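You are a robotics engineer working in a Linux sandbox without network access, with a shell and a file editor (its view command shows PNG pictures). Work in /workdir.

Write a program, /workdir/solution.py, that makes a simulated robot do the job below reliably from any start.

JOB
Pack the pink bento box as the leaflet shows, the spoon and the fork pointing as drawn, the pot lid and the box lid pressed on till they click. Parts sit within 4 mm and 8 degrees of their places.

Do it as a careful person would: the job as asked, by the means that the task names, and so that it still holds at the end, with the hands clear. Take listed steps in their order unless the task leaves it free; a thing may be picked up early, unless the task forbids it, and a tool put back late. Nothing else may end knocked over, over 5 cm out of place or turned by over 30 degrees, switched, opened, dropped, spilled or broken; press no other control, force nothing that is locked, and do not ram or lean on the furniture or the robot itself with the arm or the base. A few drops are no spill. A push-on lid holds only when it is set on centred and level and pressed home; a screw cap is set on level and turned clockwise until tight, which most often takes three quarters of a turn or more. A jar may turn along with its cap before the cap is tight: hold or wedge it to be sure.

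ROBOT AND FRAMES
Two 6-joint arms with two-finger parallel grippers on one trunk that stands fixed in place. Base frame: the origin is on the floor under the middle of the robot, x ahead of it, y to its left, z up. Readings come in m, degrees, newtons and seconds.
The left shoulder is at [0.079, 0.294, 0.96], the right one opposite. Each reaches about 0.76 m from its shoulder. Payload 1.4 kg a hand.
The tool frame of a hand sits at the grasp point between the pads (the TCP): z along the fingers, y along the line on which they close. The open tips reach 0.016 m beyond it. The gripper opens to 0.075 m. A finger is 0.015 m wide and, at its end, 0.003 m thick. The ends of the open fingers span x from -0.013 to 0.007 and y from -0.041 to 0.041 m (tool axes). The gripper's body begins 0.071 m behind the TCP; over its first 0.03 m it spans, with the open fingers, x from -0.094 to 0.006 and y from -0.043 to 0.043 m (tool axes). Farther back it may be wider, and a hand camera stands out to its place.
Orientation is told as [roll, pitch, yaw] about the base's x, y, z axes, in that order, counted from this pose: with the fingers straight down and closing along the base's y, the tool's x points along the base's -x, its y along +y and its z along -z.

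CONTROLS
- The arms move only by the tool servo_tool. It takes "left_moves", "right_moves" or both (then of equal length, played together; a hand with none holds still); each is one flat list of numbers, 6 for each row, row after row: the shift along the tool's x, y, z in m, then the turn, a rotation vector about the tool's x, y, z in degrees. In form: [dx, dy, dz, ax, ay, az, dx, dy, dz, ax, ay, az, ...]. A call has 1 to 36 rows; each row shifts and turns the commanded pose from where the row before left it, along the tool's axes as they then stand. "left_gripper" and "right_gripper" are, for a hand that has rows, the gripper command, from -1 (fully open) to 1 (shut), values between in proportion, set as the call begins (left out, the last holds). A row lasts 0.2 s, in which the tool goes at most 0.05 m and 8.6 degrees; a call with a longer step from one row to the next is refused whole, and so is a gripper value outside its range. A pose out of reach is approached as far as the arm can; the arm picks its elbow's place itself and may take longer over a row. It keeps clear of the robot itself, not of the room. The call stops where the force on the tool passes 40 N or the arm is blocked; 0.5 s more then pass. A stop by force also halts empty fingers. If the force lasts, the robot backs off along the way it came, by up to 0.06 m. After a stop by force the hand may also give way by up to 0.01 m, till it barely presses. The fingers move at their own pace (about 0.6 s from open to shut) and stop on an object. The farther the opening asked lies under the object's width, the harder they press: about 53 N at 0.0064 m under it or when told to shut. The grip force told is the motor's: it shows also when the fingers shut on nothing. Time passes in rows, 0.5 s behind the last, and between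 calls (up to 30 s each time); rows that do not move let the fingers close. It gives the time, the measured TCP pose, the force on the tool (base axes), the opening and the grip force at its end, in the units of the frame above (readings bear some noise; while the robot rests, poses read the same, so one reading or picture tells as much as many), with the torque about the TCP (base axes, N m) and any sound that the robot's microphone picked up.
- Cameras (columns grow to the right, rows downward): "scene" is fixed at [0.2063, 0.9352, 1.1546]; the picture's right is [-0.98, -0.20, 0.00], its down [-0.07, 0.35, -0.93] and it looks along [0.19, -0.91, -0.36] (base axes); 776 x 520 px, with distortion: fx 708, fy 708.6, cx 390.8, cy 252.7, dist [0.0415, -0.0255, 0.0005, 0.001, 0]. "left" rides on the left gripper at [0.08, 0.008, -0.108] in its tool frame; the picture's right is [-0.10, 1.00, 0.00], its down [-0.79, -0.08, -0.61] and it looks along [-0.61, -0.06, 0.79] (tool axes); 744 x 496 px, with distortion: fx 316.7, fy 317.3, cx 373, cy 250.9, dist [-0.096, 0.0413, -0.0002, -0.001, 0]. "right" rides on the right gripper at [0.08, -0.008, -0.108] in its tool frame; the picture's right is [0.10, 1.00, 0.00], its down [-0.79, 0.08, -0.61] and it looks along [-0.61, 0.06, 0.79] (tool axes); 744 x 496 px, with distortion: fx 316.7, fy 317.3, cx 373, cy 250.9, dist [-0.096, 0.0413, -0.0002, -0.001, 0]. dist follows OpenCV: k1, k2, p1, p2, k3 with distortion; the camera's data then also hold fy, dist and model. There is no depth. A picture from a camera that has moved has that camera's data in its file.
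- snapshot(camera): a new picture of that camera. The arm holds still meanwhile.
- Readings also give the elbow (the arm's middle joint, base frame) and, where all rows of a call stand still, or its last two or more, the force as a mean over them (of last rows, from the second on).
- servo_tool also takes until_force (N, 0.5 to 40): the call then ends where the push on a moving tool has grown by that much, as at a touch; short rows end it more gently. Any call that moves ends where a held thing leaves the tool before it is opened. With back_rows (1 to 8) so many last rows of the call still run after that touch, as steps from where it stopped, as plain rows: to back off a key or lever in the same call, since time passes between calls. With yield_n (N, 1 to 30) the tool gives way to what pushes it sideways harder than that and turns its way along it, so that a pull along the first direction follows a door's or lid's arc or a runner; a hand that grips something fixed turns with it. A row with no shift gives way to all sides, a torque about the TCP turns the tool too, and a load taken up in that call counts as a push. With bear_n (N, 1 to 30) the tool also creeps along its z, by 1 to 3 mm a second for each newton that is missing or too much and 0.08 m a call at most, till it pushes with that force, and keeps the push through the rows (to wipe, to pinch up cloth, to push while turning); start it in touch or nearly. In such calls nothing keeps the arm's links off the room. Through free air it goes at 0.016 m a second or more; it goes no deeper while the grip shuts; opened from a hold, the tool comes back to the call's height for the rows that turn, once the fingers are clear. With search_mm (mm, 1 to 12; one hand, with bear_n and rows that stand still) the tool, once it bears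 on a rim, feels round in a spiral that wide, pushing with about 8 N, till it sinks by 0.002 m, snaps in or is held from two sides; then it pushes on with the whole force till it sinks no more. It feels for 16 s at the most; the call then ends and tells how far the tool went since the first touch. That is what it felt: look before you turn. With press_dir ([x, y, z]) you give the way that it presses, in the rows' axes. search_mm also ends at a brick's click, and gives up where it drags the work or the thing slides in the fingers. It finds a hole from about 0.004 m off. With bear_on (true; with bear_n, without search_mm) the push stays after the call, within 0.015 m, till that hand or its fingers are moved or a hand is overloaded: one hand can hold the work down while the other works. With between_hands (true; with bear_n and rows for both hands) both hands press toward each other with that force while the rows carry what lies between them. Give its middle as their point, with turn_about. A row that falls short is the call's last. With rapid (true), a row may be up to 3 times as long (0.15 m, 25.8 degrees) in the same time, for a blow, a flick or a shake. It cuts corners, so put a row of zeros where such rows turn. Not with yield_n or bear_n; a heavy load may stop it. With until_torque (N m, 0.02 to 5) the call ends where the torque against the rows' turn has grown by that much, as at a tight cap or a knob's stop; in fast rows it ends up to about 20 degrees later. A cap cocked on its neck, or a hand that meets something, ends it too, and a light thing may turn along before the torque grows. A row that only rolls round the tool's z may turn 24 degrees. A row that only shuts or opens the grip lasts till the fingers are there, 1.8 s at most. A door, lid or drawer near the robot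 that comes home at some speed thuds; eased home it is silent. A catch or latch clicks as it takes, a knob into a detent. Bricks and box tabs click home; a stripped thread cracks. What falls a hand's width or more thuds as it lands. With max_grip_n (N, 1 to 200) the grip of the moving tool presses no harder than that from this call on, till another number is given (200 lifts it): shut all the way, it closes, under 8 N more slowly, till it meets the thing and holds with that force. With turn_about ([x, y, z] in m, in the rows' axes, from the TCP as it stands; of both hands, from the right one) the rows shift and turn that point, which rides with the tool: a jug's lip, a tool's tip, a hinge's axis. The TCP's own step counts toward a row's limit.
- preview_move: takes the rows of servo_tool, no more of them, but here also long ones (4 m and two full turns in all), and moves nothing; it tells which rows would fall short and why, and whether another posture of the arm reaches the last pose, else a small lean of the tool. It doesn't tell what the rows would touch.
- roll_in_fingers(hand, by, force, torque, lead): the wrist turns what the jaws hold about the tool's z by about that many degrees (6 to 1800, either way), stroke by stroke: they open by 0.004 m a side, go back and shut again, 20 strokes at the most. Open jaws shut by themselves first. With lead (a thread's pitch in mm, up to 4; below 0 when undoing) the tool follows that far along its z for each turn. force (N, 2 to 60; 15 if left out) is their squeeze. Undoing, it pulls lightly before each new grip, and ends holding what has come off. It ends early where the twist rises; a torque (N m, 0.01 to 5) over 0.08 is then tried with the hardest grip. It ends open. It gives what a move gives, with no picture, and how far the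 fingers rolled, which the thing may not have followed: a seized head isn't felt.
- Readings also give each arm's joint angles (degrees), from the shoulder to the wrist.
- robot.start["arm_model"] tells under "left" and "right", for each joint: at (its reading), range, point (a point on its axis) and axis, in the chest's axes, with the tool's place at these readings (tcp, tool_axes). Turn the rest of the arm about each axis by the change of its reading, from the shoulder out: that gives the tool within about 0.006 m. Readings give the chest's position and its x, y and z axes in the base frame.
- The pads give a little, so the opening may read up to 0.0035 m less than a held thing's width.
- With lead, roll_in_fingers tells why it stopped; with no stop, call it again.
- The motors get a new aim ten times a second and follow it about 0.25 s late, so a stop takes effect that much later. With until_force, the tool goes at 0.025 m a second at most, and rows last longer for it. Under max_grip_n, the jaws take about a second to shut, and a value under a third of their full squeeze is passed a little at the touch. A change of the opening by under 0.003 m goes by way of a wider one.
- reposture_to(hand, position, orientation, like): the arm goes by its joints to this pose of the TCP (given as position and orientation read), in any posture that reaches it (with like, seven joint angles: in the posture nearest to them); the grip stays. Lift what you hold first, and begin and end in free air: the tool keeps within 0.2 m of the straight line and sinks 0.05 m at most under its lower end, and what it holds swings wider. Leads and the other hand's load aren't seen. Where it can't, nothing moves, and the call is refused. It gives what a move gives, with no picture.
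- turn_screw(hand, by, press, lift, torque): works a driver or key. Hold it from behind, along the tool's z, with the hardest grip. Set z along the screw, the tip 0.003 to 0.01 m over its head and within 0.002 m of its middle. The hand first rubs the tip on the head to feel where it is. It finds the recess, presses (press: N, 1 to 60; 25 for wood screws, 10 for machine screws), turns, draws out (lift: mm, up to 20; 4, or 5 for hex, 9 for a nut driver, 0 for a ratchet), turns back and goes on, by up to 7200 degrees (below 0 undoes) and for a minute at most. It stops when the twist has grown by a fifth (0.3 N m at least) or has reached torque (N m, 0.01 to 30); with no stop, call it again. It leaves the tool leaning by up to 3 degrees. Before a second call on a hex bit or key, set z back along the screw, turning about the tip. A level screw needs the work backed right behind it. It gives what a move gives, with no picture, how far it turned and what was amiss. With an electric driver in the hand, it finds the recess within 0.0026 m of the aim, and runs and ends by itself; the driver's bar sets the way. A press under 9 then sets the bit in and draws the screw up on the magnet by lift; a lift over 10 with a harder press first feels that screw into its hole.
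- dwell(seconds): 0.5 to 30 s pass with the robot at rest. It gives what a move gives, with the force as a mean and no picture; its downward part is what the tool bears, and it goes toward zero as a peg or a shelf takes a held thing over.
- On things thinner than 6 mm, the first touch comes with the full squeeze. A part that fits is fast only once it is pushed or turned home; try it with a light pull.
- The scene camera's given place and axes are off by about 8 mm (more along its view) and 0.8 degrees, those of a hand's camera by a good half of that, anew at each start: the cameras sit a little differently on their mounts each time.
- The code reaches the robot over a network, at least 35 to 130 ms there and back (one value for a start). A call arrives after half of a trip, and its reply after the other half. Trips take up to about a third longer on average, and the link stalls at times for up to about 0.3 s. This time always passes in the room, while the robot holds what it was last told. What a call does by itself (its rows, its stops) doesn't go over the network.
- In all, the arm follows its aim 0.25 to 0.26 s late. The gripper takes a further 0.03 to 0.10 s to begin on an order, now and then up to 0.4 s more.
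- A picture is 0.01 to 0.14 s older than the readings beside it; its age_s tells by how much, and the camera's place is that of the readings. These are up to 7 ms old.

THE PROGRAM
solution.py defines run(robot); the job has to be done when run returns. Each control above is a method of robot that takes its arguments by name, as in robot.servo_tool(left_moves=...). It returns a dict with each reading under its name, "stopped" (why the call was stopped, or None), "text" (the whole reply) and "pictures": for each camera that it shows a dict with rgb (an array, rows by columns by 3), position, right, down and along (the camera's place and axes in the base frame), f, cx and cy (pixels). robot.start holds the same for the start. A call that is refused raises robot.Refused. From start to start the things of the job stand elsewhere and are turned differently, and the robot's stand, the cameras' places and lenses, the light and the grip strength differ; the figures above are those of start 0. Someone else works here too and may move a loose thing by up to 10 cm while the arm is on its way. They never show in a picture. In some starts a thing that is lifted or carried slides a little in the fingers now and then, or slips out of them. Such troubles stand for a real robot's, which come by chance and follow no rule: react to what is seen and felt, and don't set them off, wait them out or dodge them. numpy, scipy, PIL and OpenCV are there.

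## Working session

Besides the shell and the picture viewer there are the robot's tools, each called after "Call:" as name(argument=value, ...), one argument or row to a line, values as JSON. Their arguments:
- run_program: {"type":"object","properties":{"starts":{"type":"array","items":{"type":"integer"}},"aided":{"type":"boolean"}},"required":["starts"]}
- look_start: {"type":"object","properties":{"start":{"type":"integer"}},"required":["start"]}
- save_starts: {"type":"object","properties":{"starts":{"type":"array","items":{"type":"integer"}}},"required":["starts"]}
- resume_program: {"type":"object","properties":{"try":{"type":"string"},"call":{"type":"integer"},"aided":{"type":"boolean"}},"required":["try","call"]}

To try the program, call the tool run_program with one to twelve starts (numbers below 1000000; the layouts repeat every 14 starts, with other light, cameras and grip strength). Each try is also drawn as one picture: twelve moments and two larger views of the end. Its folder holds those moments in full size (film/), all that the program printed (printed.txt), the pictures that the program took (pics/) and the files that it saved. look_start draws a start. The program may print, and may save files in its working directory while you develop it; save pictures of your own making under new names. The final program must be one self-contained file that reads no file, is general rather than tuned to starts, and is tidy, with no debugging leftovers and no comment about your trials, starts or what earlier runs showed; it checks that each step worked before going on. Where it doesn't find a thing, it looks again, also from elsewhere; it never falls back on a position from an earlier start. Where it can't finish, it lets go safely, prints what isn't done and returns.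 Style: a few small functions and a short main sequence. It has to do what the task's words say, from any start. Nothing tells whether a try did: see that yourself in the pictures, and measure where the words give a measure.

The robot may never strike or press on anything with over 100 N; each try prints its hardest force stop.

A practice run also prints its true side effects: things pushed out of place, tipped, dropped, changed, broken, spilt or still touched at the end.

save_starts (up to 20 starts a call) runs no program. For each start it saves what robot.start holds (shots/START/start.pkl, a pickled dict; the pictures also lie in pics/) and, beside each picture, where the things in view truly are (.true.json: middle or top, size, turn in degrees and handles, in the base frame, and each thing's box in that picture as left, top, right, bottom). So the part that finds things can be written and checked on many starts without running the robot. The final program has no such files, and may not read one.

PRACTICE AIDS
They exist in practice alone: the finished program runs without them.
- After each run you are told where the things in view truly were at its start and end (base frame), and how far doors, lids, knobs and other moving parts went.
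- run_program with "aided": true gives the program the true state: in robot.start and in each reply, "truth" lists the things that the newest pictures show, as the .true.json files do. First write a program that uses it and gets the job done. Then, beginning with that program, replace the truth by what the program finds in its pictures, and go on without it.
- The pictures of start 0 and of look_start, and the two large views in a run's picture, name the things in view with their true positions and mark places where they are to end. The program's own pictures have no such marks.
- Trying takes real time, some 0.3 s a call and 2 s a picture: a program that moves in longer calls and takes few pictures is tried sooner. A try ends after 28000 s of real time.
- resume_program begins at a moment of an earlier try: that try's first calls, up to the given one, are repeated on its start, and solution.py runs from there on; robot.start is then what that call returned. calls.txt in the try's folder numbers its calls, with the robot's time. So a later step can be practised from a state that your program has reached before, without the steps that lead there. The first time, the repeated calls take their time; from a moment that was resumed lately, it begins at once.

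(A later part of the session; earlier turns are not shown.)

```bash
cd /workdir/tmp; cat src/g_skills.py
```

```text
# ---------------------------------------------------------------- looking and picking up

PADS = frame(z=0.008)


def refit(scene, view, thing, covariance, guess=None, reach=12):
    guess = thing.pose if guess is None else guess
    others = [scene.solids(guess[:3, 3], 0.15, thing)]
    return max((fit(view, thing.kind.edges, guess, covariance, span, others) for span in (reach, 6)), key=lambda f: f.score)


def like(pose, earlier, period):
    """Of the poses in which a thing looks the same, the one turned least from the earlier one."""
    turn = wrap(yaw_of(earlier) - yaw_of(pose))
    return pose @ frame(yaw=period * round(turn / period) if period else turn)


def spot(scene, view, thing, sure=0.4):
    """Finds a loose thing where it was last seen, or round about; tells whether it did."""
    loosely = prior = doubt(6, 2, 0.5, 4)
    reach, enough = (24, 0.15) if thing.kind.size[1] > 100 else (12, 0.25)
    if 'divider' in thing.name and abs(unit((inv(thing.pose) @ view.pose)[:3, 3])[1]) < 0.25:
        prior = loosely * np.diag([1e-4, 1, 1e-3, 1, 1e-2, 1])  # seen edge-on, it only shows how it lies across
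    best = refit(scene, view, thing, prior, reach=reach)
    if best.score < 0.6 or best.seen < enough:
        for leaflet in scene.named('leaflet'):
            view.hide(leaflet.corners())
        guesses = (guess for guess in candidates(view, thing.kind, thing.pose[:3, 3], 0.14) if scene.vacant(guess, thing))
        for found in [refit(scene, view, thing, loosely, guess) for guess in islice(guesses, 3)]:
            if (found.seen > 0.4 and abs(found.pose - thing.pose)[2, 3] < 6 * MM
                    and found.score > max(best.score * (best.seen > enough) + 0.1, 0.6)):
                best = found
    if best.score > sure and best.seen > enough:
        thing.pose = like(best.pose, thing.pose, thing.kind.period)
        return True
    return False


def track(scene, view, box):
    """Keeps up with the box from close by, where little of it shows; tells whether it is still there."""
    found = refit(scene, view, box, doubt(2, 1.5, 0.5, 1))
    if found.seen > 0.15 and found.score > 0.4:
        box.pose = found.pose
    return found.seen <= 0.15 or found.score > 0.4 or spot(scene, view, box)


def view_from_above(arm, point, height=0.135):
    arm.other.park()
    heading = np.degrees(np.arctan2(*(point - arm.base)[1::-1]))
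    arm.travel(arm.drawn_in(frame(*point[:2], TABLE + height, yaw=heading) @ pointing(-0.04, 0, 0, 0, 5)), opening=OPEN)
    return arm.view()


def holds(way):
    return max(way.width - 6 * MM, 0.3 * way.width) < way.arm.opening < way.width + 1.2 * MM


def pick(scene, thing, way):
    """Grips the thing and gives its pose in the tool's frame. What lies in the box is found by way of the box."""
    arm, grasp, planned = way.arm, way.turn @ way.grasp, thing.pose
    least_bend = min(26, arm.posture(planned @ grasp).bend - 4)
    thing.tried.append(planned @ grasp)
    arm.other.park()
    if 'divider' in thing.name and not thing.box:
        sides = [raised(planned @ frame(y=y) @ grasp, HOVER + 0.02) for y in (0.09, -0.09)]
        arm.travel(min(sides, key=lambda tool: norm(tool[:3, 3] - arm.base)), opening=way.opening)
        spot(scene, arm.view(), thing)
        arm.follow(raised(planned @ grasp, HOVER))
    else:
        arm.travel(raised(planned @ grasp, HOVER), opening=way.opening)
    for heights, leeway, close in (((35, 20, 8), 0.02, False), ((3, 0), 0.008, True)):
        view = arm.view()
        if thing.box and close:
            seen = track(scene, view, thing.box)
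        else:
            seen = spot(scene, view, thing.box or thing, 0.27 if close else 0.4)
        if not seen or norm(step_of(inv(planned) @ thing.pose) / [leeway, leeway, 1, 1, 1, 0.3]) > 1:
            raise Trouble(f'the {thing.name} is not where it was')
        planned = thing.pose
        if arm.posture(planned @ grasp).bend < least_bend:
            raise Stretched(f'the {thing.name} is farther away than it seemed')
        for height in heights:
            if not arm.descend(raised(planned @ grasp, height * MM), touching=close):
                raise Trouble(f'the hand has met something over the {thing.name}')
    slid = step_of(inv(arm.pose) @ planned @ grasp) * [1, 0, 1, 0, 1, 0]
    arm.send([STILL] * 2, 0, max_grip_n=HOLDS[thing.name].force)
    if not holds(way):
        arm.send([STILL] * 2, way.opening)
        raise Trouble(f'the {thing.name} was not gripped')
    thing.rest_in(None)
    return motion(slid) @ inv(way.grasp)


# ---------------------------------------------------------------- carrying

RIM = 0.058
NUDGES = (0, 1.3, -1.3, 2.6, -2.6, 0)  # the mm by which one attempt after the other aims aside
# How a thing may sit off in the fingers, and how many pixels that makes: as gripped, shifted, or turned
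SLIDES = [(np.diag(np.r_[np.array([shift, 0.4, shift]) * MM, np.radians([0.4, turn, 0.4])] ** 2), reach)
          for shift, turn, reach in ((1.2, 1, 6), (5, 1, 24), (5, 10, 24))]


class Carry:
    """A thing on its way to a place, which is given in the frame of the box or else of the base.

    Offsets from the place are in mm and degrees, along and about the axes of that frame.
    """

    def __init__(self, scene, thing, way, place, box=None):
        self.scene, self.thing, self.way, self.arm, self.place, self.box = scene, thing, way, way.arm, place, box
        self.gripped = self.held = None
        self.nudge = 0

    @property
    def goal(self):
        return self.box.pose @ self.place if self.box else self.place

    @property
    def axes(self):
        axes = self.box.pose.copy() if self.box else np.eye(4)
        axes[:3, 3] = self.goal[:3, 3]
        return axes

    @property
    def offset(self):
        step = step_of(inv(self.axes) @ self.arm.pose @ self.held @ inv(self.goal) @ self.axes)
        return np.r_[step[:3] / MM, np.degrees(step[3:])]

    def tool(self, x=0, y=0, z=0, **angles):
        return self.axes @ frame(x * MM, y * MM, z * MM, **angles) @ inv(self.axes) @ self.goal @ inv(self.held)

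    def take(self):
        self.gripped = self.held = pick(self.scene, self.thing, self.way)

    def check(self, done):
        self.thing.pose = self.arm.pose @ self.held
        if not holds(self.way):
            raise Trouble(f'the {self.thing.name} slipped out')
        return done

    def lift(self):
        for height in (0.015, HOVER - 0.015):
            self.check(self.arm.follow(raised(self.arm.pose, height), stride=0.015))

    def go(self, touching=False, push=0, **offset):
        return self.check(self.arm.follow(self.tool(**offset), stride=0.015, touching=touching, push=push))

    def lower(self, *heights, **offset):
        for height in heights:
            self.go(z=height, **offset)
            if self.offset[2] > height + 6:
                raise Blocked(f'the {self.thing.name} has met something')

    def find_in_hand(self, view, margin):
        """A slide is believed if it fits better by the margin. Dividers are seen edge-on and show none."""
        tool, in_pads = self.arm.pose, inv(PADS) @ self.gripped
        edges = [edge._replace(corners=apply(in_pads, edge.corners)) for edge in self.thing.kind.edges]
        others = [self.scene.solids(tool[:3, 3], 0.15, self.thing)]
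        best = firm = None
        for prior, reach in SLIDES[:1] if 'divider' in self.thing.name else SLIDES:
            found = fit(view, edges, tool @ PADS, prior, reach, others)
            firm = firm or found
            if not best or found.score > max(best.score + margin, 0.45):
                best = found
        if best.score > 0.4:
            self.held = inv(tool) @ best.pose @ in_pads
        if best is not firm:
            self.gripped = self.held
        self.thing.pose = tool @ self.held

    def look(self, first=False):
        """Measures how the thing sits in the hand, and where the box is."""
        view = self.arm.view()
        self.find_in_hand(view, 0.12 if first else 0.22)
        if self.box and not (spot if first else track)(self.scene, view, self.box):
            raise Blocked('the box is not where it was')

    def arrive(self, **offset):
        self.lift()
        offset.setdefault('z', (RIM - self.place[2, 3]) / MM + 15 if self.box else 30)
        self.check(self.arm.travel(self.tool(**offset)))
        self.look(first=True)
        return offset['z']

    def release(self):
        self.arm.follow(self.arm.pose, touching=True)
        self.thing.pose, self.held = levelled(self.goal), None
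        self.thing.rest_in(self.box)
        self.arm.send([STILL] * 2, self.way.width + HOLDS[self.thing.name].let_go * MM)
        self.arm.follow(self.arm.pose @ frame(z=-0.02), stride=0.01)
        self.arm.follow(raised(self.arm.pose, HOVER - 0.015))

    def deliver(self, set_down):
        for self.nudge in NUDGES:
            try:
                return set_down(self)
            except Blocked as trouble:
                print(f'Trying again: {trouble}.')
        raise Trouble(f'the {self.thing.name} does not get to its place')

    def give_up(self):
        """Frees the hand; what it still holds is set down where there is room."""
        if self.held is not None and holds(self.way):
            near = self.thing.pose[:3, 3] + 0.12 * unit(self.arm.base - self.thing.pose[:3, 3])
            self.box, self.place = None, free_pose(self.scene, self.thing, [yaw_of(self.thing.pose)], near[:2])
            with suppress(Trouble):
                return self.deliver(lay)
            return self.release()
        self.arm.follow(raised(self.arm.pose, HOVER))


# ---------------------------------------------------------------- setting down

def settle(carry, height=2):
    """Lets go once the thing is right over its place; lifts it a little where it seems to drag."""
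    for leeway, lift in ((1, 0), (1.2, 0), (1.3, 4), (1.5, 0), (1.8, 4), (2, 0)):
        if lift:
            carry.go(z=height + lift)
        carry.go(touching=True, z=height)
        if norm(carry.offset[:2]) < leeway and carry.offset[2] < height + 1.5:
            break
    carry.release()


def lay(carry, aside=0):
    height = carry.arrive(x=aside)
    carry.lower(*np.linspace(height - 5, 25, 3), x=aside)
    carry.look()
    carry.lower(19, x=aside / 2)
    carry.lower(13, 8)
    settle(carry)


def lay_roll(carry):
    """On the way down it keeps away from the wall or divider beside its place."""
    lay(carry, 3 if carry.place[0, 3] < -0.043 else -3)


def lay_in_cup(carry):
    carry.place[:2, 3] = (carry.place + carry.scene.named('cup')[0].place)[:2, 3] / 2
    lay(carry)


def slot(carry, across, height, guided=True):
    """Feels a thing in between ribs or pegs of this height.

    Across them lies the box's x (0) or y (1). Lengthwise, the walls may guide it.
    """
    def aim(sideways, slope=0):
        place = np.where(np.arange(2) == across, sideways, carry.offset[:2] * guided)
        return {'x': place[0], 'y': place[1], ('roll', 'pitch')[across]: slope}

    carry.go(z=height + 11, **aim(0))
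    carry.look()
    line, slope = aim(carry.nudge), 0
    carry.lower(height + 7, height + 4, **line)
    for z in np.arange(height - 8, -3, -10):
        carry.go(touching=True, z=z, **line)
        for other in (3, -3):  # what is not quite level wedges between the walls
            if z + 6 < carry.offset[2] < height - 4:
                slope = other
                carry.go(touching=True, z=z, **aim(carry.offset[across], slope))
        if carry.offset[2] > z + 6:
            break
        line = aim(carry.offset[across], slope)
    carry.look()
    if carry.offset[2] > height / 2.6 + 1 or abs(carry.offset[across]) > 3.5:
        raise Blocked(f'the {carry.thing.name} does not slip in')
    carry.go(touching=True, z=-3, **aim(carry.offset[across], slope))
    carry.release()


def slot_long(carry):
    """It goes in askew, so that the walls centre it as it is turned straight."""
    height = carry.arrive(yaw=28)
    carry.lower(height - 5, height - 11, 46, yaw=28)
    carry.go(touching=True, z=45, yaw=12)
    carry.go(touching=True, z=45)
    slot(carry, 0, 35)


def slot_short(carry):
    """It is first brought against the end wall."""
    height = carry.arrive(x=-9)
    carry.lower(height - 5, height - 11, 46, x=-9)
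    carry.go(touching=True, z=46, x=-1)
    carry.go(touching=True, z=46, x=4.5)
    slot(carry, 1, 35)


def lay_cutlery(carry):
    height = carry.arrive()
    carry.go(z=height - 6)
    slot(carry, 1, 5.5, guided=False)


def clicked(arm):
    return any(sound in arm.state['text'] for sound in ('click', 'snap'))


def press_home(carry, forces):
    for force in forces:
        carry.go(push=force, **dict(zip('xyz', carry.offset)))
        if clicked(carry.arm):
            return True
    return False


def cap_pot(carry):
    """Presses the lid on where the pot stands, then brings both to their place."""
    pot, height = carry.scene.named('pot')[0], carry.arrive()
    found = refit(carry.scene, carry.arm.view(), pot, doubt(4, 0.2, 0.2, 2))
    if found.score > 0.6 and found.seen > 0.4:
        pot.pose = found.pose
    carry.place[:2, 3] = pot.place[:2, 3]
    carry.lower(height - 5, 25)
    carry.look()
    aim = dict(zip('xy', 1.5 * carry.nudge * unit((inv(carry.axes) @ carry.arm.pose)[:2, 0])))
    carry.lower(18, 13, 8, **aim)
    carry.go(touching=True, z=0, **aim)
    if not press_home(carry, (5, 9, 14)):
        raise Blocked('the pot lid does not click')
    carry.place[:2, 3] = carry.scene.packed[pot][:2, 3]
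    settle(carry, carry.offset[2] + 2)


def hook_in(carry, height, side):
    """Brings one corner in first, from inside (1) or outside (-1) the wall, and lays the rest level against it."""
    x, y = np.sign(apply(inv(carry.axes), carry.arm.base)[:2])

    def stage(z, shift, tilt, touching=True):
        carry.go(touching, x=x * side * shift, y=y * side * shift, z=z, roll=-y * 7 * tilt, pitch=x * 5 * tilt)

    stage(height + 25, -3.5, 1, False)
    stage(height + 17, -3.5, 1, False)
    stage(height + 4, -3.5, 1)
    stage(height + 3, 3, 1)
    stage(height - 3, 4.5, 0.5)
    stage(height - 9, 6, 0)


def arrive_beside(carry, height):
    """A wide thing hides the box from above, so the box is looked at from beside it."""
    carry.arrive(y=125 * np.sign(apply(inv(carry.axes), carry.arm.base)[1]), z=height)
    carry.go(z=height)
    carry.look()


def nest_deck(carry):
    arrive_beside(carry, 49)
    hook_in(carry, 18, 1)
    carry.go(touching=True, z=-3, **dict(zip('xy', carry.offset)))
    if carry.offset[2] > 7:
        raise Blocked('the deck does not go in')
    carry.release()


def close_box(carry):
    arrive_beside(carry, 40)
    hook_in(carry, 9, -1)
    if not press_home(carry, (5, 12, 20, 28)):
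        raise Blocked('the lid does not click')
    carry.release()
```

View /workdir/tmp/m0.png

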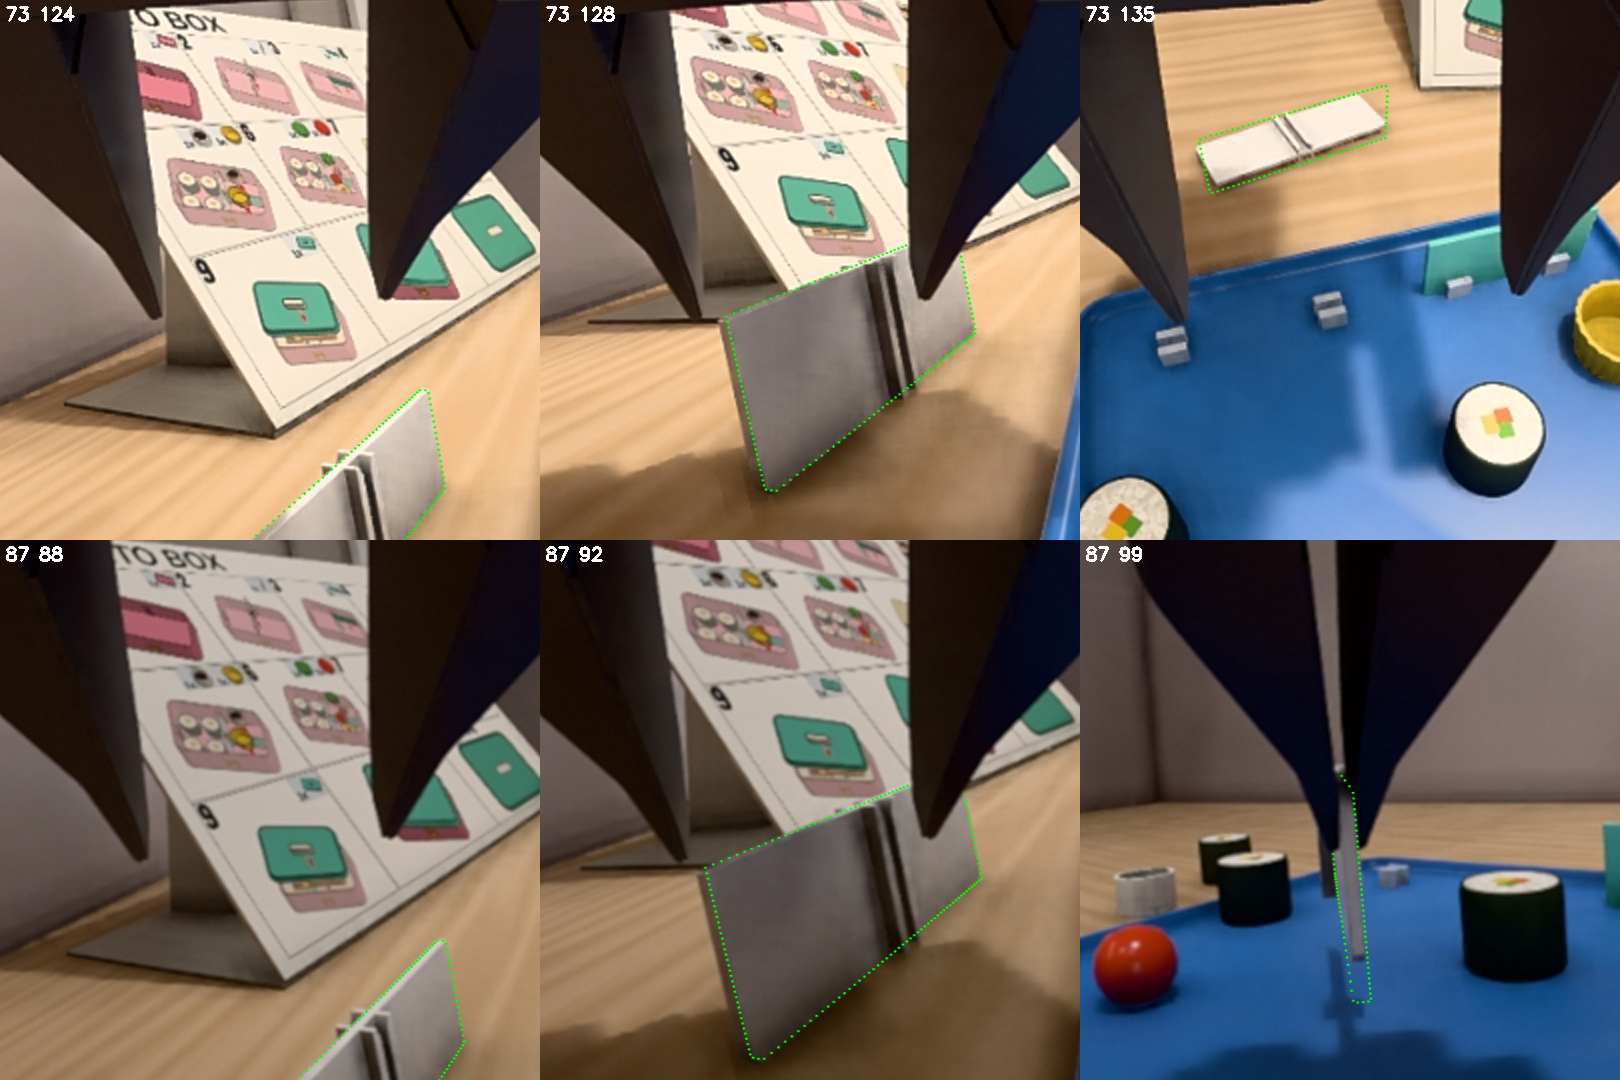

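```bash
cd /workdir/tmp; cat src/h_main.py; cat src/d_arm.py
```

```text
# ---------------------------------------------------------------- the job

# The place in the box as the leaflet shows it, and from how high above it the thing is let go
Step = namedtuple('Step', 'name x y z yaw set_down drop', defaults=(0,))
STEPS = [
    Step('long divider', 0, 0, 4, 90, slot_long),
    Step('short divider', 43.3, 0, 4, 0, slot_short),
    *[Step('roll', x, y, 4, 0, lay_roll) for x, y in product((-22.4, -63.4), (27.4, -27.4))],
    Step('pot', 43.3, 28.3, 4, 0, lay),
    Step('cup', 43.3, -28.3, 4, 0, lay),
    Step('pot lid', 43.3, 28.3, 18, 0, cap_pot),
    Step('tomato', 43.3, -28.3, 7, 0, lay_in_cup, drop=13),  # the fingers would jam in the cup
    Step('deck', 0, 0, 40, 0, nest_deck),
    Step('fork', 0, -30, 43.5, 0, lay_cutlery),
    Step('spoon', 0, 30, 43.5, 0, lay_cutlery),
    Step('lid', 0, 0, 49, 0, close_box),
]
STATION = (0.4, 0.0)
# Nothing guides these things to their places; they are shifted if they miss them by more mm than this
LOOSE = {'roll': 3, 'pot': 5, 'cup': 2.3, 'pot lid': 3, 'tomato': np.inf, 'fork': 3, 'spoon': 3}


def place_of(step):
    return frame(step.x * MM, step.y * MM, step.z * MM, yaw=step.yaw)


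def survey(scene):
    shots = scene.tour(SURVEY)
    for arm in scene.arms:
        calibrate_camera(arm, [shot for shot in shots if shot.arm is arm])
    calibrate_arms(scene.arms, shots)
    views = scene.take_stock(shots)
    if any(map(scene.missing, SEARCH_ORDER)):
        views += scene.take_stock(scene.tour(SECOND_SURVEY))
    if any(map(scene.missing, HOLDS)):
        raise Trouble('not found: ' + ', '.join(filter(scene.missing, HOLDS)))
    scene.orient_box(views)


def search(scene, thing):
    """Looks for a thing round about where it was last seen, then all over the table."""
    point = thing.pose[:3, 3]
    scene.let_rest(thing)
    for height, arm in product((0.135, 0.22), sorted(scene.arms, key=lambda arm: norm(arm.base - point))):
        if norm((arm.base - point)[:2]) < 0.75 and spot(scene, view_from_above(arm, point, height), thing):
            return scene.let_rest(thing)
    scene.things.remove(thing)
    scene.take_stock(scene.tour(SECOND_SURVEY + SURVEY[:3]))
    if scene.missing(thing.name):
        raise Trouble(f'the {thing.name} is nowhere to be seen')
    found = scene.named(thing.name)[-1]
    thing.pose = like(found.pose, thing.pose, thing.kind.period)
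    scene.things[scene.things.index(found)] = thing
    scene.let_rest(thing)


def bring(scene, thing, place, set_down, box=None):
    """Brings a thing to a place, by way of a stop where one grip will not do for both."""
    for _ in range(8):
        move, stop = plan(scene, thing, *((box.pose @ place, 'place') if box else (place, 'stop')))
        if move.cost == np.inf:
            raise Trouble(f'the {thing.name} is out of reach')
        direct = stop is None
        carry = Carry(scene, thing, move.pick, (place if direct else stop) @ move.place.turn, box if direct else None)
        try:
            carry.take()
            if direct:
                return carry.deliver(set_down)
            carry.deliver(lay)
        except Trouble as trouble:
            print(f'Trying again: {trouble}.')
            carry.give_up()
            if box and carry.gripped is not None:
                search(scene, box)
                inspect(scene, scene.busy, scene.packed)
            if not isinstance(trouble, Stretched):
                search(scene, thing)
    raise Trouble(f'the {thing.name} could not be brought to its place')


def station_box(scene):
    """Sets the box lengthwise before the robot, where both arms are steady; small things there go aside."""
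    box = scene.box
    small = [thing for thing in scene.things if thing.name in LOOSE]
    station = Thing('box', free_pose(scene, box, [180, 165, 195], STATION, small))
    for thing in small:
        if gap(np.array([block(176, 116, 18, -9, 58)]) @ inv(station.pose), thing.corners()).min() < 0.02:
            scene.things.append(station)
            aside = free_pose(scene, thing, [yaw_of(thing.pose)], (0.42, -0.25 if thing.kind.period else 0.25))
            scene.things.remove(station)
            bring(scene, thing, aside, lay)
    bring(scene, box, station.pose, lay)


def inspect(scene, arm, places):
    """Looks into the box. Gives, for each thing that is seen about at its place, by how much it misses it."""
    box, misses = scene.box, {}
    view = view_from_above(arm, box.pose[:3, 3])
    if scene.named('lid')[0] in places or spot(scene, view, box):
        for thing, place in places.items():
            guess, (leeway, enough) = box.pose @ place, (4, 0.3) if thing.name in (*LOOSE, 'lid') else (1, 0.42)
            found = refit(scene, view, thing, doubt(leeway, 0.2, 0.2, 2), guess)
            if found.score > enough and found.seen > 0.4 and norm((found.pose - guess)[:2, 3]) < 4 * leeway * MM:
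                thing.rest_in(box)
                thing.pose = like(found.pose, guess, thing.kind.period)
                misses[thing] = (thing.place - place)[:2, 3]
    return misses


def shift(scene, thing, miss):
    """Makes up for a small miss without lifting the thing out."""
    way, target = min(ways(scene, thing, thing.pose, 'pick'), key=cost_of), thing.place[:2, 3] - miss
    thing.shifts += 1
    if way.cost > 15:
        return
    carry = Carry(scene, thing, way, thing.place, scene.box)
    try:
        carry.take()
        carry.place = inv(scene.box.pose) @ way.arm.pose @ carry.held
        carry.place[:2, 3] = target
        carry.go(z=5, **dict(zip('xy', carry.offset)))
        if thing.kind.period:  # cutlery may have lain on a peg, and so sit otherwise in the hand
            carry.look()
        carry.go(z=4)
        settle(carry)
    except Trouble as trouble:
        print(f'Trying again: {trouble}.')
        carry.give_up()


def needed_shifts(scene, misses):
    """The things to shift, each with its miss. The pot goes by its lid, and the tomato with its cup."""
    cup, tomato, pot, lid = (scene.named(name)[0] for name in ('cup', 'tomato', 'pot', 'pot lid'))
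    needed = {thing: miss for thing, miss in misses.items() if norm(miss) > LOOSE.get(thing.name, np.inf) * MM}
    if lid in scene.packed:
        needed.pop(pot, None)
    if tomato in scene.packed:
        needed.pop(cup, None)
        both = [misses[thing] for thing in (cup, tomato) if thing in misses]
        if both and max(map(norm, both)) > 3 * MM and norm(np.mean(both, 0)) > MM:
            needed[cup] = np.mean(both, 0)
    return [(thing, miss) for thing, miss in needed.items() if thing.shifts < 4]


def pack(scene, step):
    box, place = scene.box, place_of(step)
    thing = min((thing for thing in scene.named(step.name) if thing not in scene.packed),
                key=lambda thing: norm((thing.pose - box.pose)[:3, 3]))
    for _ in range(3):
        bring(scene, thing, raised(place, step.drop * MM), step.set_down, box)
        for arm in (scene.busy, scene.busy.other):
            misses = inspect(scene, arm, scene.packed | {thing: place})
            if thing in misses:
                scene.packed[thing] = place
                while needed := needed_shifts(scene, misses):
                    shift(scene, *needed[0])
                    misses = inspect(scene, scene.busy, scene.packed)
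                return
        search(scene, thing)
    raise Trouble(f'the {thing.name} does not stay in its place')


def run(robot):
    scene = Scene(robot)
    try:
        survey(scene)
        station_box(scene)
        for step in STEPS:
            pack(scene, step)
        print('The box is packed and closed.')
    except Trouble as trouble:
        print(f'Stopped: {trouble}. Not packed:', ', '.join(step.name for step in STEPS[len(scene.packed):]))
    for arm in scene.arms:
        arm.park()


# ---------------------------------------------------------------- an arm

TRAVEL_HEIGHT = TABLE + 0.135
FRICTION = np.radians([0.12, 0.78, 0.4, 0.4, 0.3, 0.35])  # how far a moving joint trails its command
STIFFNESS = np.array([80, 80, 80, 10, 10, 10])  # N m a radian
SAG = 0.05  # radians that the shoulder gives for each metre of reach
STILL = np.zeros(6)
Shot = namedtuple('Shot', 'arm picture hands')  # hands: each arm's read pose and opening


class Trouble(Exception):
    """A step did not work."""


class Blocked(Trouble):
    """A thing that is still held did not get to its place."""


class Stretched(Trouble):
    """A thing is in sight, but the planned grasp would leave the arm so straight that it sways."""


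class Arm:
    """One arm with its camera. Poses are true ones, unless they are called read."""

    def __init__(self, robot, name, state):
        self.robot, self.name, self.state = robot, name, state
        self.side = 1 if name == 'left' else -1
        self.base = np.array([0.06, 0.3 * self.side, 0.96])
        along, right = unit(np.array([[-0.609, -0.06 * self.side, 0.791], [-0.0977 * self.side, 0.9952, 0]]))
        self.mount = frame(0.08, 0.008 * self.side, -0.108)
        self.mount[:3, :3] = Rotation.from_matrix(np.c_[right, cross(along, right), along]).as_matrix()
        self.errors = np.r_[np.zeros(9), SAG]  # of the joints' readings, a shift, and the sag
        self.trail = np.zeros(6)  # how far the joints are behind their commands
        self.gains = np.ones(3)
        self.other = None

    def reading(self, what):
        return self.state[f'{self.name}_{what}']

    @property
    def read_pose(self):
        return frame(*self.reading('position'), *self.reading('orientation')) @ DOWNWARD

    @property
    def pose(self):
        return self.corrected(self.read_pose)

    @property
    def opening(self):
        return self.reading('gripper_width')

    def leverage(self, read):
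        """How each of the errors shifts and turns the tool."""
        *_, points, axes = posture(self.base, read)
        joints = np.r_[cross(axes, read[:3, 3] - points).T, axes.T]
        return np.c_[joints, np.eye(6, 3), joints[:, 1] * (norm((points[3] - points[1])[:2]) - 0.25)]

    def corrected(self, read, change=None):
        change = self.leverage(read) @ self.errors if change is None else change
        pose = motion(change) @ read
        pose[:3, 3] = read[:3, 3] + change[:3]
        return pose

    def aim(self, pose):
        """What the readings tell when the tool is truly at the pose."""
        read = pose
        for _ in range(3):
            read = self.corrected(pose, -self.leverage(read) @ self.errors)
        return read

    def posture(self, pose):
        return posture(self.base, self.corrected(pose, -self.leverage(pose) @ self.errors))

    def drawn_in(self, pose):
        """The pose, moved toward the shoulder till the arm reaches it with ease."""
        inward = frame(*unit((self.base - pose[:3, 3]) * [1, 1, 0]) * 0.005)
        for steps in range(50):
            nearer = np.linalg.matrix_power(inward, steps) @ pose
            if self.posture(nearer).slack > 5:
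                return nearer
        return pose

    def send(self, rows, opening=None, **options):
        if opening is not None:
            options[f'{self.name}_gripper'] = float(np.clip(1 - 2 * opening / OPEN, -1, 1))
        for first in range(0, len(rows), 36):
            moves = np.ravel(rows[first:first + 36]).tolist()
            try:
                self.state.update(self.robot.servo_tool(**{f'{self.name}_moves': moves}, **options))
            except self.robot.Refused as refusal:
                raise Trouble(f'a move was refused ({refusal})') from refusal
            if self.state['stopped']:
                return False
        return True

    def come_to_rest(self):
        for _ in range(5):
            before = self.read_pose
            if not self.send([STILL]) or norm((self.read_pose - before)[:3, 3]) < 1.5 * MM:
                return

    def joint_step(self, start, end):
        change = np.r_[(end - start)[:3, 3], step_of(end @ inv(start))[3:]]
        return np.linalg.lstsq(self.leverage(start)[:, :6], change, 1e-3)[0]

    def command(self, read):
        """What to command for the joints to come to rest at a pose."""
        return self.corrected(read, self.leverage(read)[:, :6] @ self.trail)

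    def follow(self, *poses, stride=0.045, touching=False, push=0, **options):
        """Moves in straight lines, allowing for the joints' friction; tells whether nothing stopped it.

        Where it may be touching something, a miss is not taken for a drift. It ends pushing down by so many N.
        """
        reached = self.read_pose
        commands = [self.command(reached)]
        for goal in map(self.aim, poses):
            load = -push * self.leverage(goal)[2, :6] / STIFFNESS
            self.trail = FRICTION * np.clip((self.joint_step(reached, goal) + load) / (0.3 * FRICTION), -1, 1)
            commands += [self.command(reached)] * (len(poses) == 1)
            self.trail += load
            commands.append(self.command(goal))
            reached = goal
        rows = []
        for start, end in zip(commands, commands[1:]):
            step = step_of(inv(start) @ end)
            unbending = abs(np.log((posture(self.base, start).bend + 5) / (posture(self.base, end).bend + 5)))
            count = int(max(norm(step[:3]) / stride, np.degrees(norm(step[3:])) / 8, unbending / 0.08)) + 1
            rows += [np.r_[step[:3] @ motion(step * i / count)[:3, :3], np.degrees(step[3:])] / count for i in range(count)]
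        done = self.send(rows, **options)
        if done and abs(self.joint_step(self.read_pose, reached)[:3]).max() > 0.025 and not (touching or push):
            self.come_to_rest()
        miss = self.joint_step(self.read_pose, reached)
        self.trail = done * (self.trail + (miss if touching or push else 0.4 * np.clip(miss, -FRICTION, FRICTION)))
        return done

    def descend(self, pose, touching):
        """Tells whether the hand got down to the pose. It tries twice, for friction alone may hold it up."""
        for _ in range(2):
            done = self.follow(pose, touching=touching)
            if not done or (self.pose - pose)[2, 3] < 6 * MM:
                return done
        return False

    def polar(self, pose):
        x, y, _ = pose[:3, 3] - self.base
        return np.r_[np.hypot(x, y), np.arctan2(y, x), pose[2, 3], angles_of(pose)]

    def travel(self, *goals, **options):
        """Goes up, round the shoulder above all things, and down through the goals."""
        start, end = self.polar(self.pose), self.polar(goals[0])
        above = [np.r_[p[:2], max(p[2], TRAVEL_HEIGHT), p[3:]] for p in (start, end)]
        if abs(start[1] - end[1]) > 0.15:
            above[1:1] = [np.r_[min(p[0], 0.5), p[1:]] for p in above]
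        way = [p for a, b in zip(above, above[1:])
               for p in np.linspace(a, b, int((abs(b - a) / [0.04, 0.08, 0.04, 7, 7, 7]).max()) + 2)[:-1]]
        way = [pointing(self.base[0] + r * np.cos(a), self.base[1] + r * np.sin(a), *rest) for r, a, *rest in way + above[-1:]]
        return self.follow(*map(self.drawn_in, way), *goals, **options)

    def park(self):
        rest = pointing(0.25, 0.33 * self.side, 1.0, 0, 10)
        if norm(step_of(inv(rest) @ self.pose)) > 0.05:
            self.travel(rest, opening=OPEN)

    def shoot(self):
        picture = self.robot.snapshot(camera=self.name)['pictures'][self.name]
        return Shot(self, picture, {arm: (arm.read_pose, arm.opening) for arm in (self, self.other)})

    def view(self, shot=None):
        """A new picture, or the given one, with both hands marked as being in the way."""
        shot = shot or self.shoot()
        tools = {arm: arm.corrected(read) for arm, (read, _) in shot.hands.items()}
        view = View(shot.picture, tools[self] @ self.mount, self.gains)
        parts = [apply(tools[arm], part) for arm, (_, opening) in shot.hands.items() for part in hand_parts(opening)]
        parts = [part for part in parts if apply(inv(view.pose), part)[:, 2].min() > 0.01]
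        view.blockers = np.array([solid(part) for part in parts])
        for part in parts:
            view.hide(part)
        return view
```

```bash
cd /workdir/tmp; cat src/b_shapes.py; cat build.py; cat exp_head.py; cat x2d.py; cat q44.py; cat q45.py
```

```text
# ---------------------------------------------------------------- the things

ANY = (-999, 999)
COLOURS = {  # ranges of hue (degrees), saturation and value
    'pink': ((-45, 12), (0.14, 9), (0.15, 9)),
    'teal': ((60, 196), (0.15, 9), (0.12, 9)),
    'blue': ((170, 250), (0.18, 9), (0.08, 9)),
    'green': ((52, 190), (0.3, 9), (0.07, 9)),
    'yellow': ((33, 64), (0.58, 9), (0.12, 9)),
    'lemon': ((37, 64), (0.62, 9), (0.12, 9)),
    'orange': ((17, 33.5), (0.8, 9), (0.2, 9)),
    'red': ((-30, 20), (0.62, 9), (0.12, 9)),
    'wood': ((16, 42), (0.2, 0.65), (0.3, 9)),
    'cream': (ANY, (-9, 0.4), (0.2, 9)),
    'pale': (ANY, (-9, 0.36), (0.16, 9)),
    'white': (ANY, (-9, 0.3), (0.22, 9)),
    'dark': (ANY, ANY, (-9, 0.32)),
    'black': (ANY, ANY, (-9, 0.2)),
    'any': (ANY, ANY, ANY),
}
WOOD = np.array([1.0, 0.797, 0.58])

# An edge is the 'outline' of a convex body, a given 'border' of a coloured patch,
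# or the 'rim' or 'inner' edge of the top of a wall.
Edge = namedtuple('Edge', 'kind colour corners')
# size and corner radius in mm; period: the turn in degrees after which it looks the same
Kind = namedtuple('Kind', 'size corner period colours edges')


def body(colour, *rings):
    return Edge('outline', colour, np.vstack(rings))


def prism(colour, length, width, radius, low, high, x=0.0, bevel=0.0):
    return body(colour, *[ring(length - 2 * cut, width - 2 * cut, radius - cut, z, x) for cut, z in
                          ((bevel, low), (0, low + bevel), (0, high - bevel), (bevel, high))])


SHEET = frame(x=-0.1255, roll=63) @ frame(y=0.1485)  # the leaflet's face, from under its last drawing
KINDS = {
    'box': Kind((176, 116, 58), 18, 180, ['pink'], [
        body('pink', ring(173, 113, 16.5, 0), ring(176, 116, 18, 1.5), ring(176, 116, 18, 58)),
        Edge('rim', 'pink', ring(176, 116, 18, 58)), Edge('inner', 'pink', ring(170, 110, 15, 58))]),
    'long divider': Kind((109, 11, 36), 0, 180, ['white'], [prism('white', 109, 3, 0, 0, 36)]),
    'short divider': Kind((82, 3, 36), 0, 180, ['teal'], [prism('teal', 82, 3, 0, 0, 36)]),
    'roll': Kind((34, 34, 28), 17, 0, ['black', 'white'], [
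        prism('black', 34, 34, 17, 0, 28, bevel=0.5), Edge('border', 'white', disc(31, 28))]),
    'pot': Kind((32, 32, 21), 16, 0, ['white', 'black'], [
        prism('pale', 31.6, 31.6, 15.8, 0, 21, bevel=0.6), Edge('inner', 'pale', disc(26, 21)), Edge('inner', 'any', disc(31.2, 20.8))]),
    'cup': Kind((44, 44, 22), 22, 0, ['lemon'], [
        body('lemon', disc(35, 0), disc(43, 22)), Edge('inner', 'lemon', disc(39, 22))]),
    'pot lid': Kind((34, 34, 16), 17, 0, ['green'], [
        body('green', disc(23, 0), disc(33, 6), disc(33, 13.5), disc(29, 15.5))]),
    'tomato': Kind((27, 27, 24), 13.5, 0, ['red'], [
        body('red', *[disc(27 * np.cos(a), 12 + 12.45 * np.sin(a)) for a in np.radians(np.arange(-75, 76, 15))])]),
    'deck': Kind((168, 108, 17), 14, 180, ['cream'], [body('cream', ring(168, 108, 14, 3))]),
    'fork': Kind((122, 22, 12), 7, 360, ['orange'], [
        prism('orange', 84.6, 13.5, 6.7, 0, 11.8, x=19.5, bevel=1.5), prism('orange', 33.5, 21, 0, 3, 8, x=-42.1)]),
    'spoon': Kind((123, 26, 12), 7, 360, ['blue'], [
        prism('blue', 86, 14, 7, 0, 11.6, x=18.3, bevel=1.5), body('blue', disc(25.5, 7.5) * [1.45, 1, 1] - [43 * MM, 0, 0])]),
    'lid': Kind((185, 125, 27), 22, 180, ['teal'], [
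        body('teal', ring(184, 124, 22, 0), ring(184, 124, 22, 8.5), ring(176, 116, 18, 12.5)),
        body('white', ring(52, 16, 8, 12.5), ring(52, 16, 8, 25.3), ring(49, 13, 6.5, 26.8))]),
    'blue tray': Kind((260, 300, 14), 17, 180, ['blue'], [prism('blue', 260, 300, 17, 0, 13, bevel=1.5)]),
    'yellow tray': Kind((260, 300, 12), 17, 180, ['yellow'], [prism('yellow', 260, 300, 17, 0, 11.5, bevel=1.5)]),
    'leaflet': Kind((101, 32, 72), 0, 360, ['teal'], [body('teal', apply(SHEET, ring(101, 69.5, 12, 0, 125.5, -102)))]),
}
SOLIDS = {name: [block(*kind.size[:2], kind.corner, 0, kind.size[2])] for name, kind in KINDS.items()} | {
    'box': walls(176, 116, 18, 3, 58),
    'long divider': [block(109, 3, 0, 0, 36), block(8, 11, 0, 0, 36)],
    'cup': walls(44, 44, 22, 2, 22),
    'deck': [block(168, 108, 14, 0, 3), block(44, 6, 0, 0, 17),
             *[block(4, 3, 0, 0, 9, x, y) for x, y in product((-16, 16), (-39.5, -20.5, 20.5, 39.5))]],
    'fork': [block(86, 14, 7, 0, 12, x=18.3), block(37, 22, 0, 0, 8, x=-42.5)],
    'spoon': [block(86, 14, 7, 0, 12, x=18.3), block(37, 26, 12, 0, 8, x=-43)],
    'lid': [block(184, 124, 22, 0, 12.5), block(52, 16, 8, 0, 27)],
    'blue tray': walls(260, 300, 17, 5, 13) + [block(12, 12, 0, 0, 14, x * side, 115 * side)
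                                               for x, side in product((-86, -16, 45, 94), (1, -1))],
    'yellow tray': walls(260, 300, 17, 5, 12),
    'leaflet': [block(420, 297, 0, -120, 0) @ inv(SHEET)],
}


class Thing:
    """A thing and its pose. What rests in the box moves with the box."""

    def __init__(self, name, pose):
        self.name, self.kind, self.box, self.place = name, KINDS[name], None, pose
        self.tried = []  # the tool poses at which a hand has reached for it
        self.shifts = 0

    @property
    def pose(self):
        return self.box.pose @ self.place if self.box else self.place

    @pose.setter
    def pose(self, pose):
        self.place = inv(self.box.pose) @ pose if self.box else pose

    def rest_in(self, box):
        self.box, self.pose = box, self.pose

    def solids(self):
        return np.array(SOLIDS[self.name]) @ inv(self.pose)

    def corners(self):
        if self.name == 'leaflet':
            return apply(self.pose @ SHEET, ring(430, 300, 0, 0))
        return apply(self.pose, np.vstack([edge.corners for edge in self.kind.edges]))
import sys,glob
src=''.join(open(f).read() for f in sorted(glob.glob('/workdir/tmp/src/[a-h]*_*.py')))
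if len(sys.argv)>1:
    src+='\n\n'+open('/workdir/tmp/harness.py').read()+''.join(open('/workdir/tmp/'+f).read() for f in sys.argv[1:])
compile(src,'solution.py','exec');open('/workdir/solution.py','w').write(src);print(len(src.splitlines()),'lines')
def show(robot,tag,r,names=('long divider',),cam='left'):
    T={NAME.get(t['name']):t for t in robot.snapshot(camera=cam)['truth']}
    tool=frame(*r[cam+'_position'],*r[cam+'_orientation'])@DOWNWARD
    builtins.print(tag,'tool',f1(p6(tool)),'w',r[cam+'_gripper_width']*1e3,'F',r[cam+'_contact_force'],r[cam+'_joint angles'],*[f"| {n} {f1(np.array(T[n]['centre'])*1e3)} yaw {T[n]['yaw']} tilt {T[n]['tilt']} z {f1(np.array(T[n]['foot_top_z'])*1e3)}" for n in names if n in T])
    return T
LAST=2
from dev import *
for s in map(int,sys.argv[1:]):
    sc=truth_scene(s);box=sc.box;small=[t for t in sc.things if t.name in LOOSE]
    box.pose=free_pose(sc,box,[180,165,195],STATION,small)
    for t in small:
        if gap(np.array([block(176,116,18,-9,58)])@inv(box.pose),t.corners()).min()<.02: t.pose=free_pose(sc,t,[yaw_of(t.pose)],(.42,-.25 if t.kind.period else .25))
    out=[]
    for st in STEPS:
        th=min((t for t in sc.named(st.name) if t not in sc.packed),key=lambda t:norm((t.pose-box.pose)[:3,3]))
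        m,stop=plan(sc,th,box.pose@raised(place_of(st),st.drop*MM),'place');w=m.pick
        if m.cost==np.inf: out.append(st.name+' INF')
        else:
            tool=th.pose@w.turn@w.grasp;b=w.arm.posture(tool).bend;a=angles_of(tool)
            if b<38 or stop is not None or st.name=='long divider': out.append(f"{st.name} {w.cost:.0f}+{m.place.cost:.0f} b{b:.0f} t{a[1]:.0f} l{a[2]:.0f}"+(f' tw{yaw_of(w.turn):.0f}' if th.kind.period else '')+' STOP'*(stop is not None))
        th.pose=box.pose@place_of(st);th.rest_in(box);sc.packed[th]=place_of(st)
    print(s,'; '.join(out),flush=True)
from dev import *
run,a,b=sys.argv[1],int(sys.argv[2]),int(sys.argv[3])
L=runlog(run);S={s['n']:s for s in L['shots']}
for n,name,k,r in L['calls']:
    if a<=n<=b:
        if name=='snapshot':
            print(n,'shot',[(t['centre'],t['yaw'],t['tilt']) for t in S[n]['truth'] if 'long' in t['name']]);continue
        h='left' if 'left_moves' in k else 'right';m=np.reshape(k[h+'_moves'],(-1,6));T=tool_of(r,h)
        print(n,f"{r['time']:.1f}",h[0],np.r_[T[:3,3]*1e3,angles_of(T)].round(1),'w',round(r[h+'_gripper_width']*1e3,1),'J',np.array(r[h+'_joint angles'])[[1,3,4,5,6]],len(m),(T[:3,:3]@m.sum(0)[:3]*1e3).round(1),r['stopped'] or '')
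```

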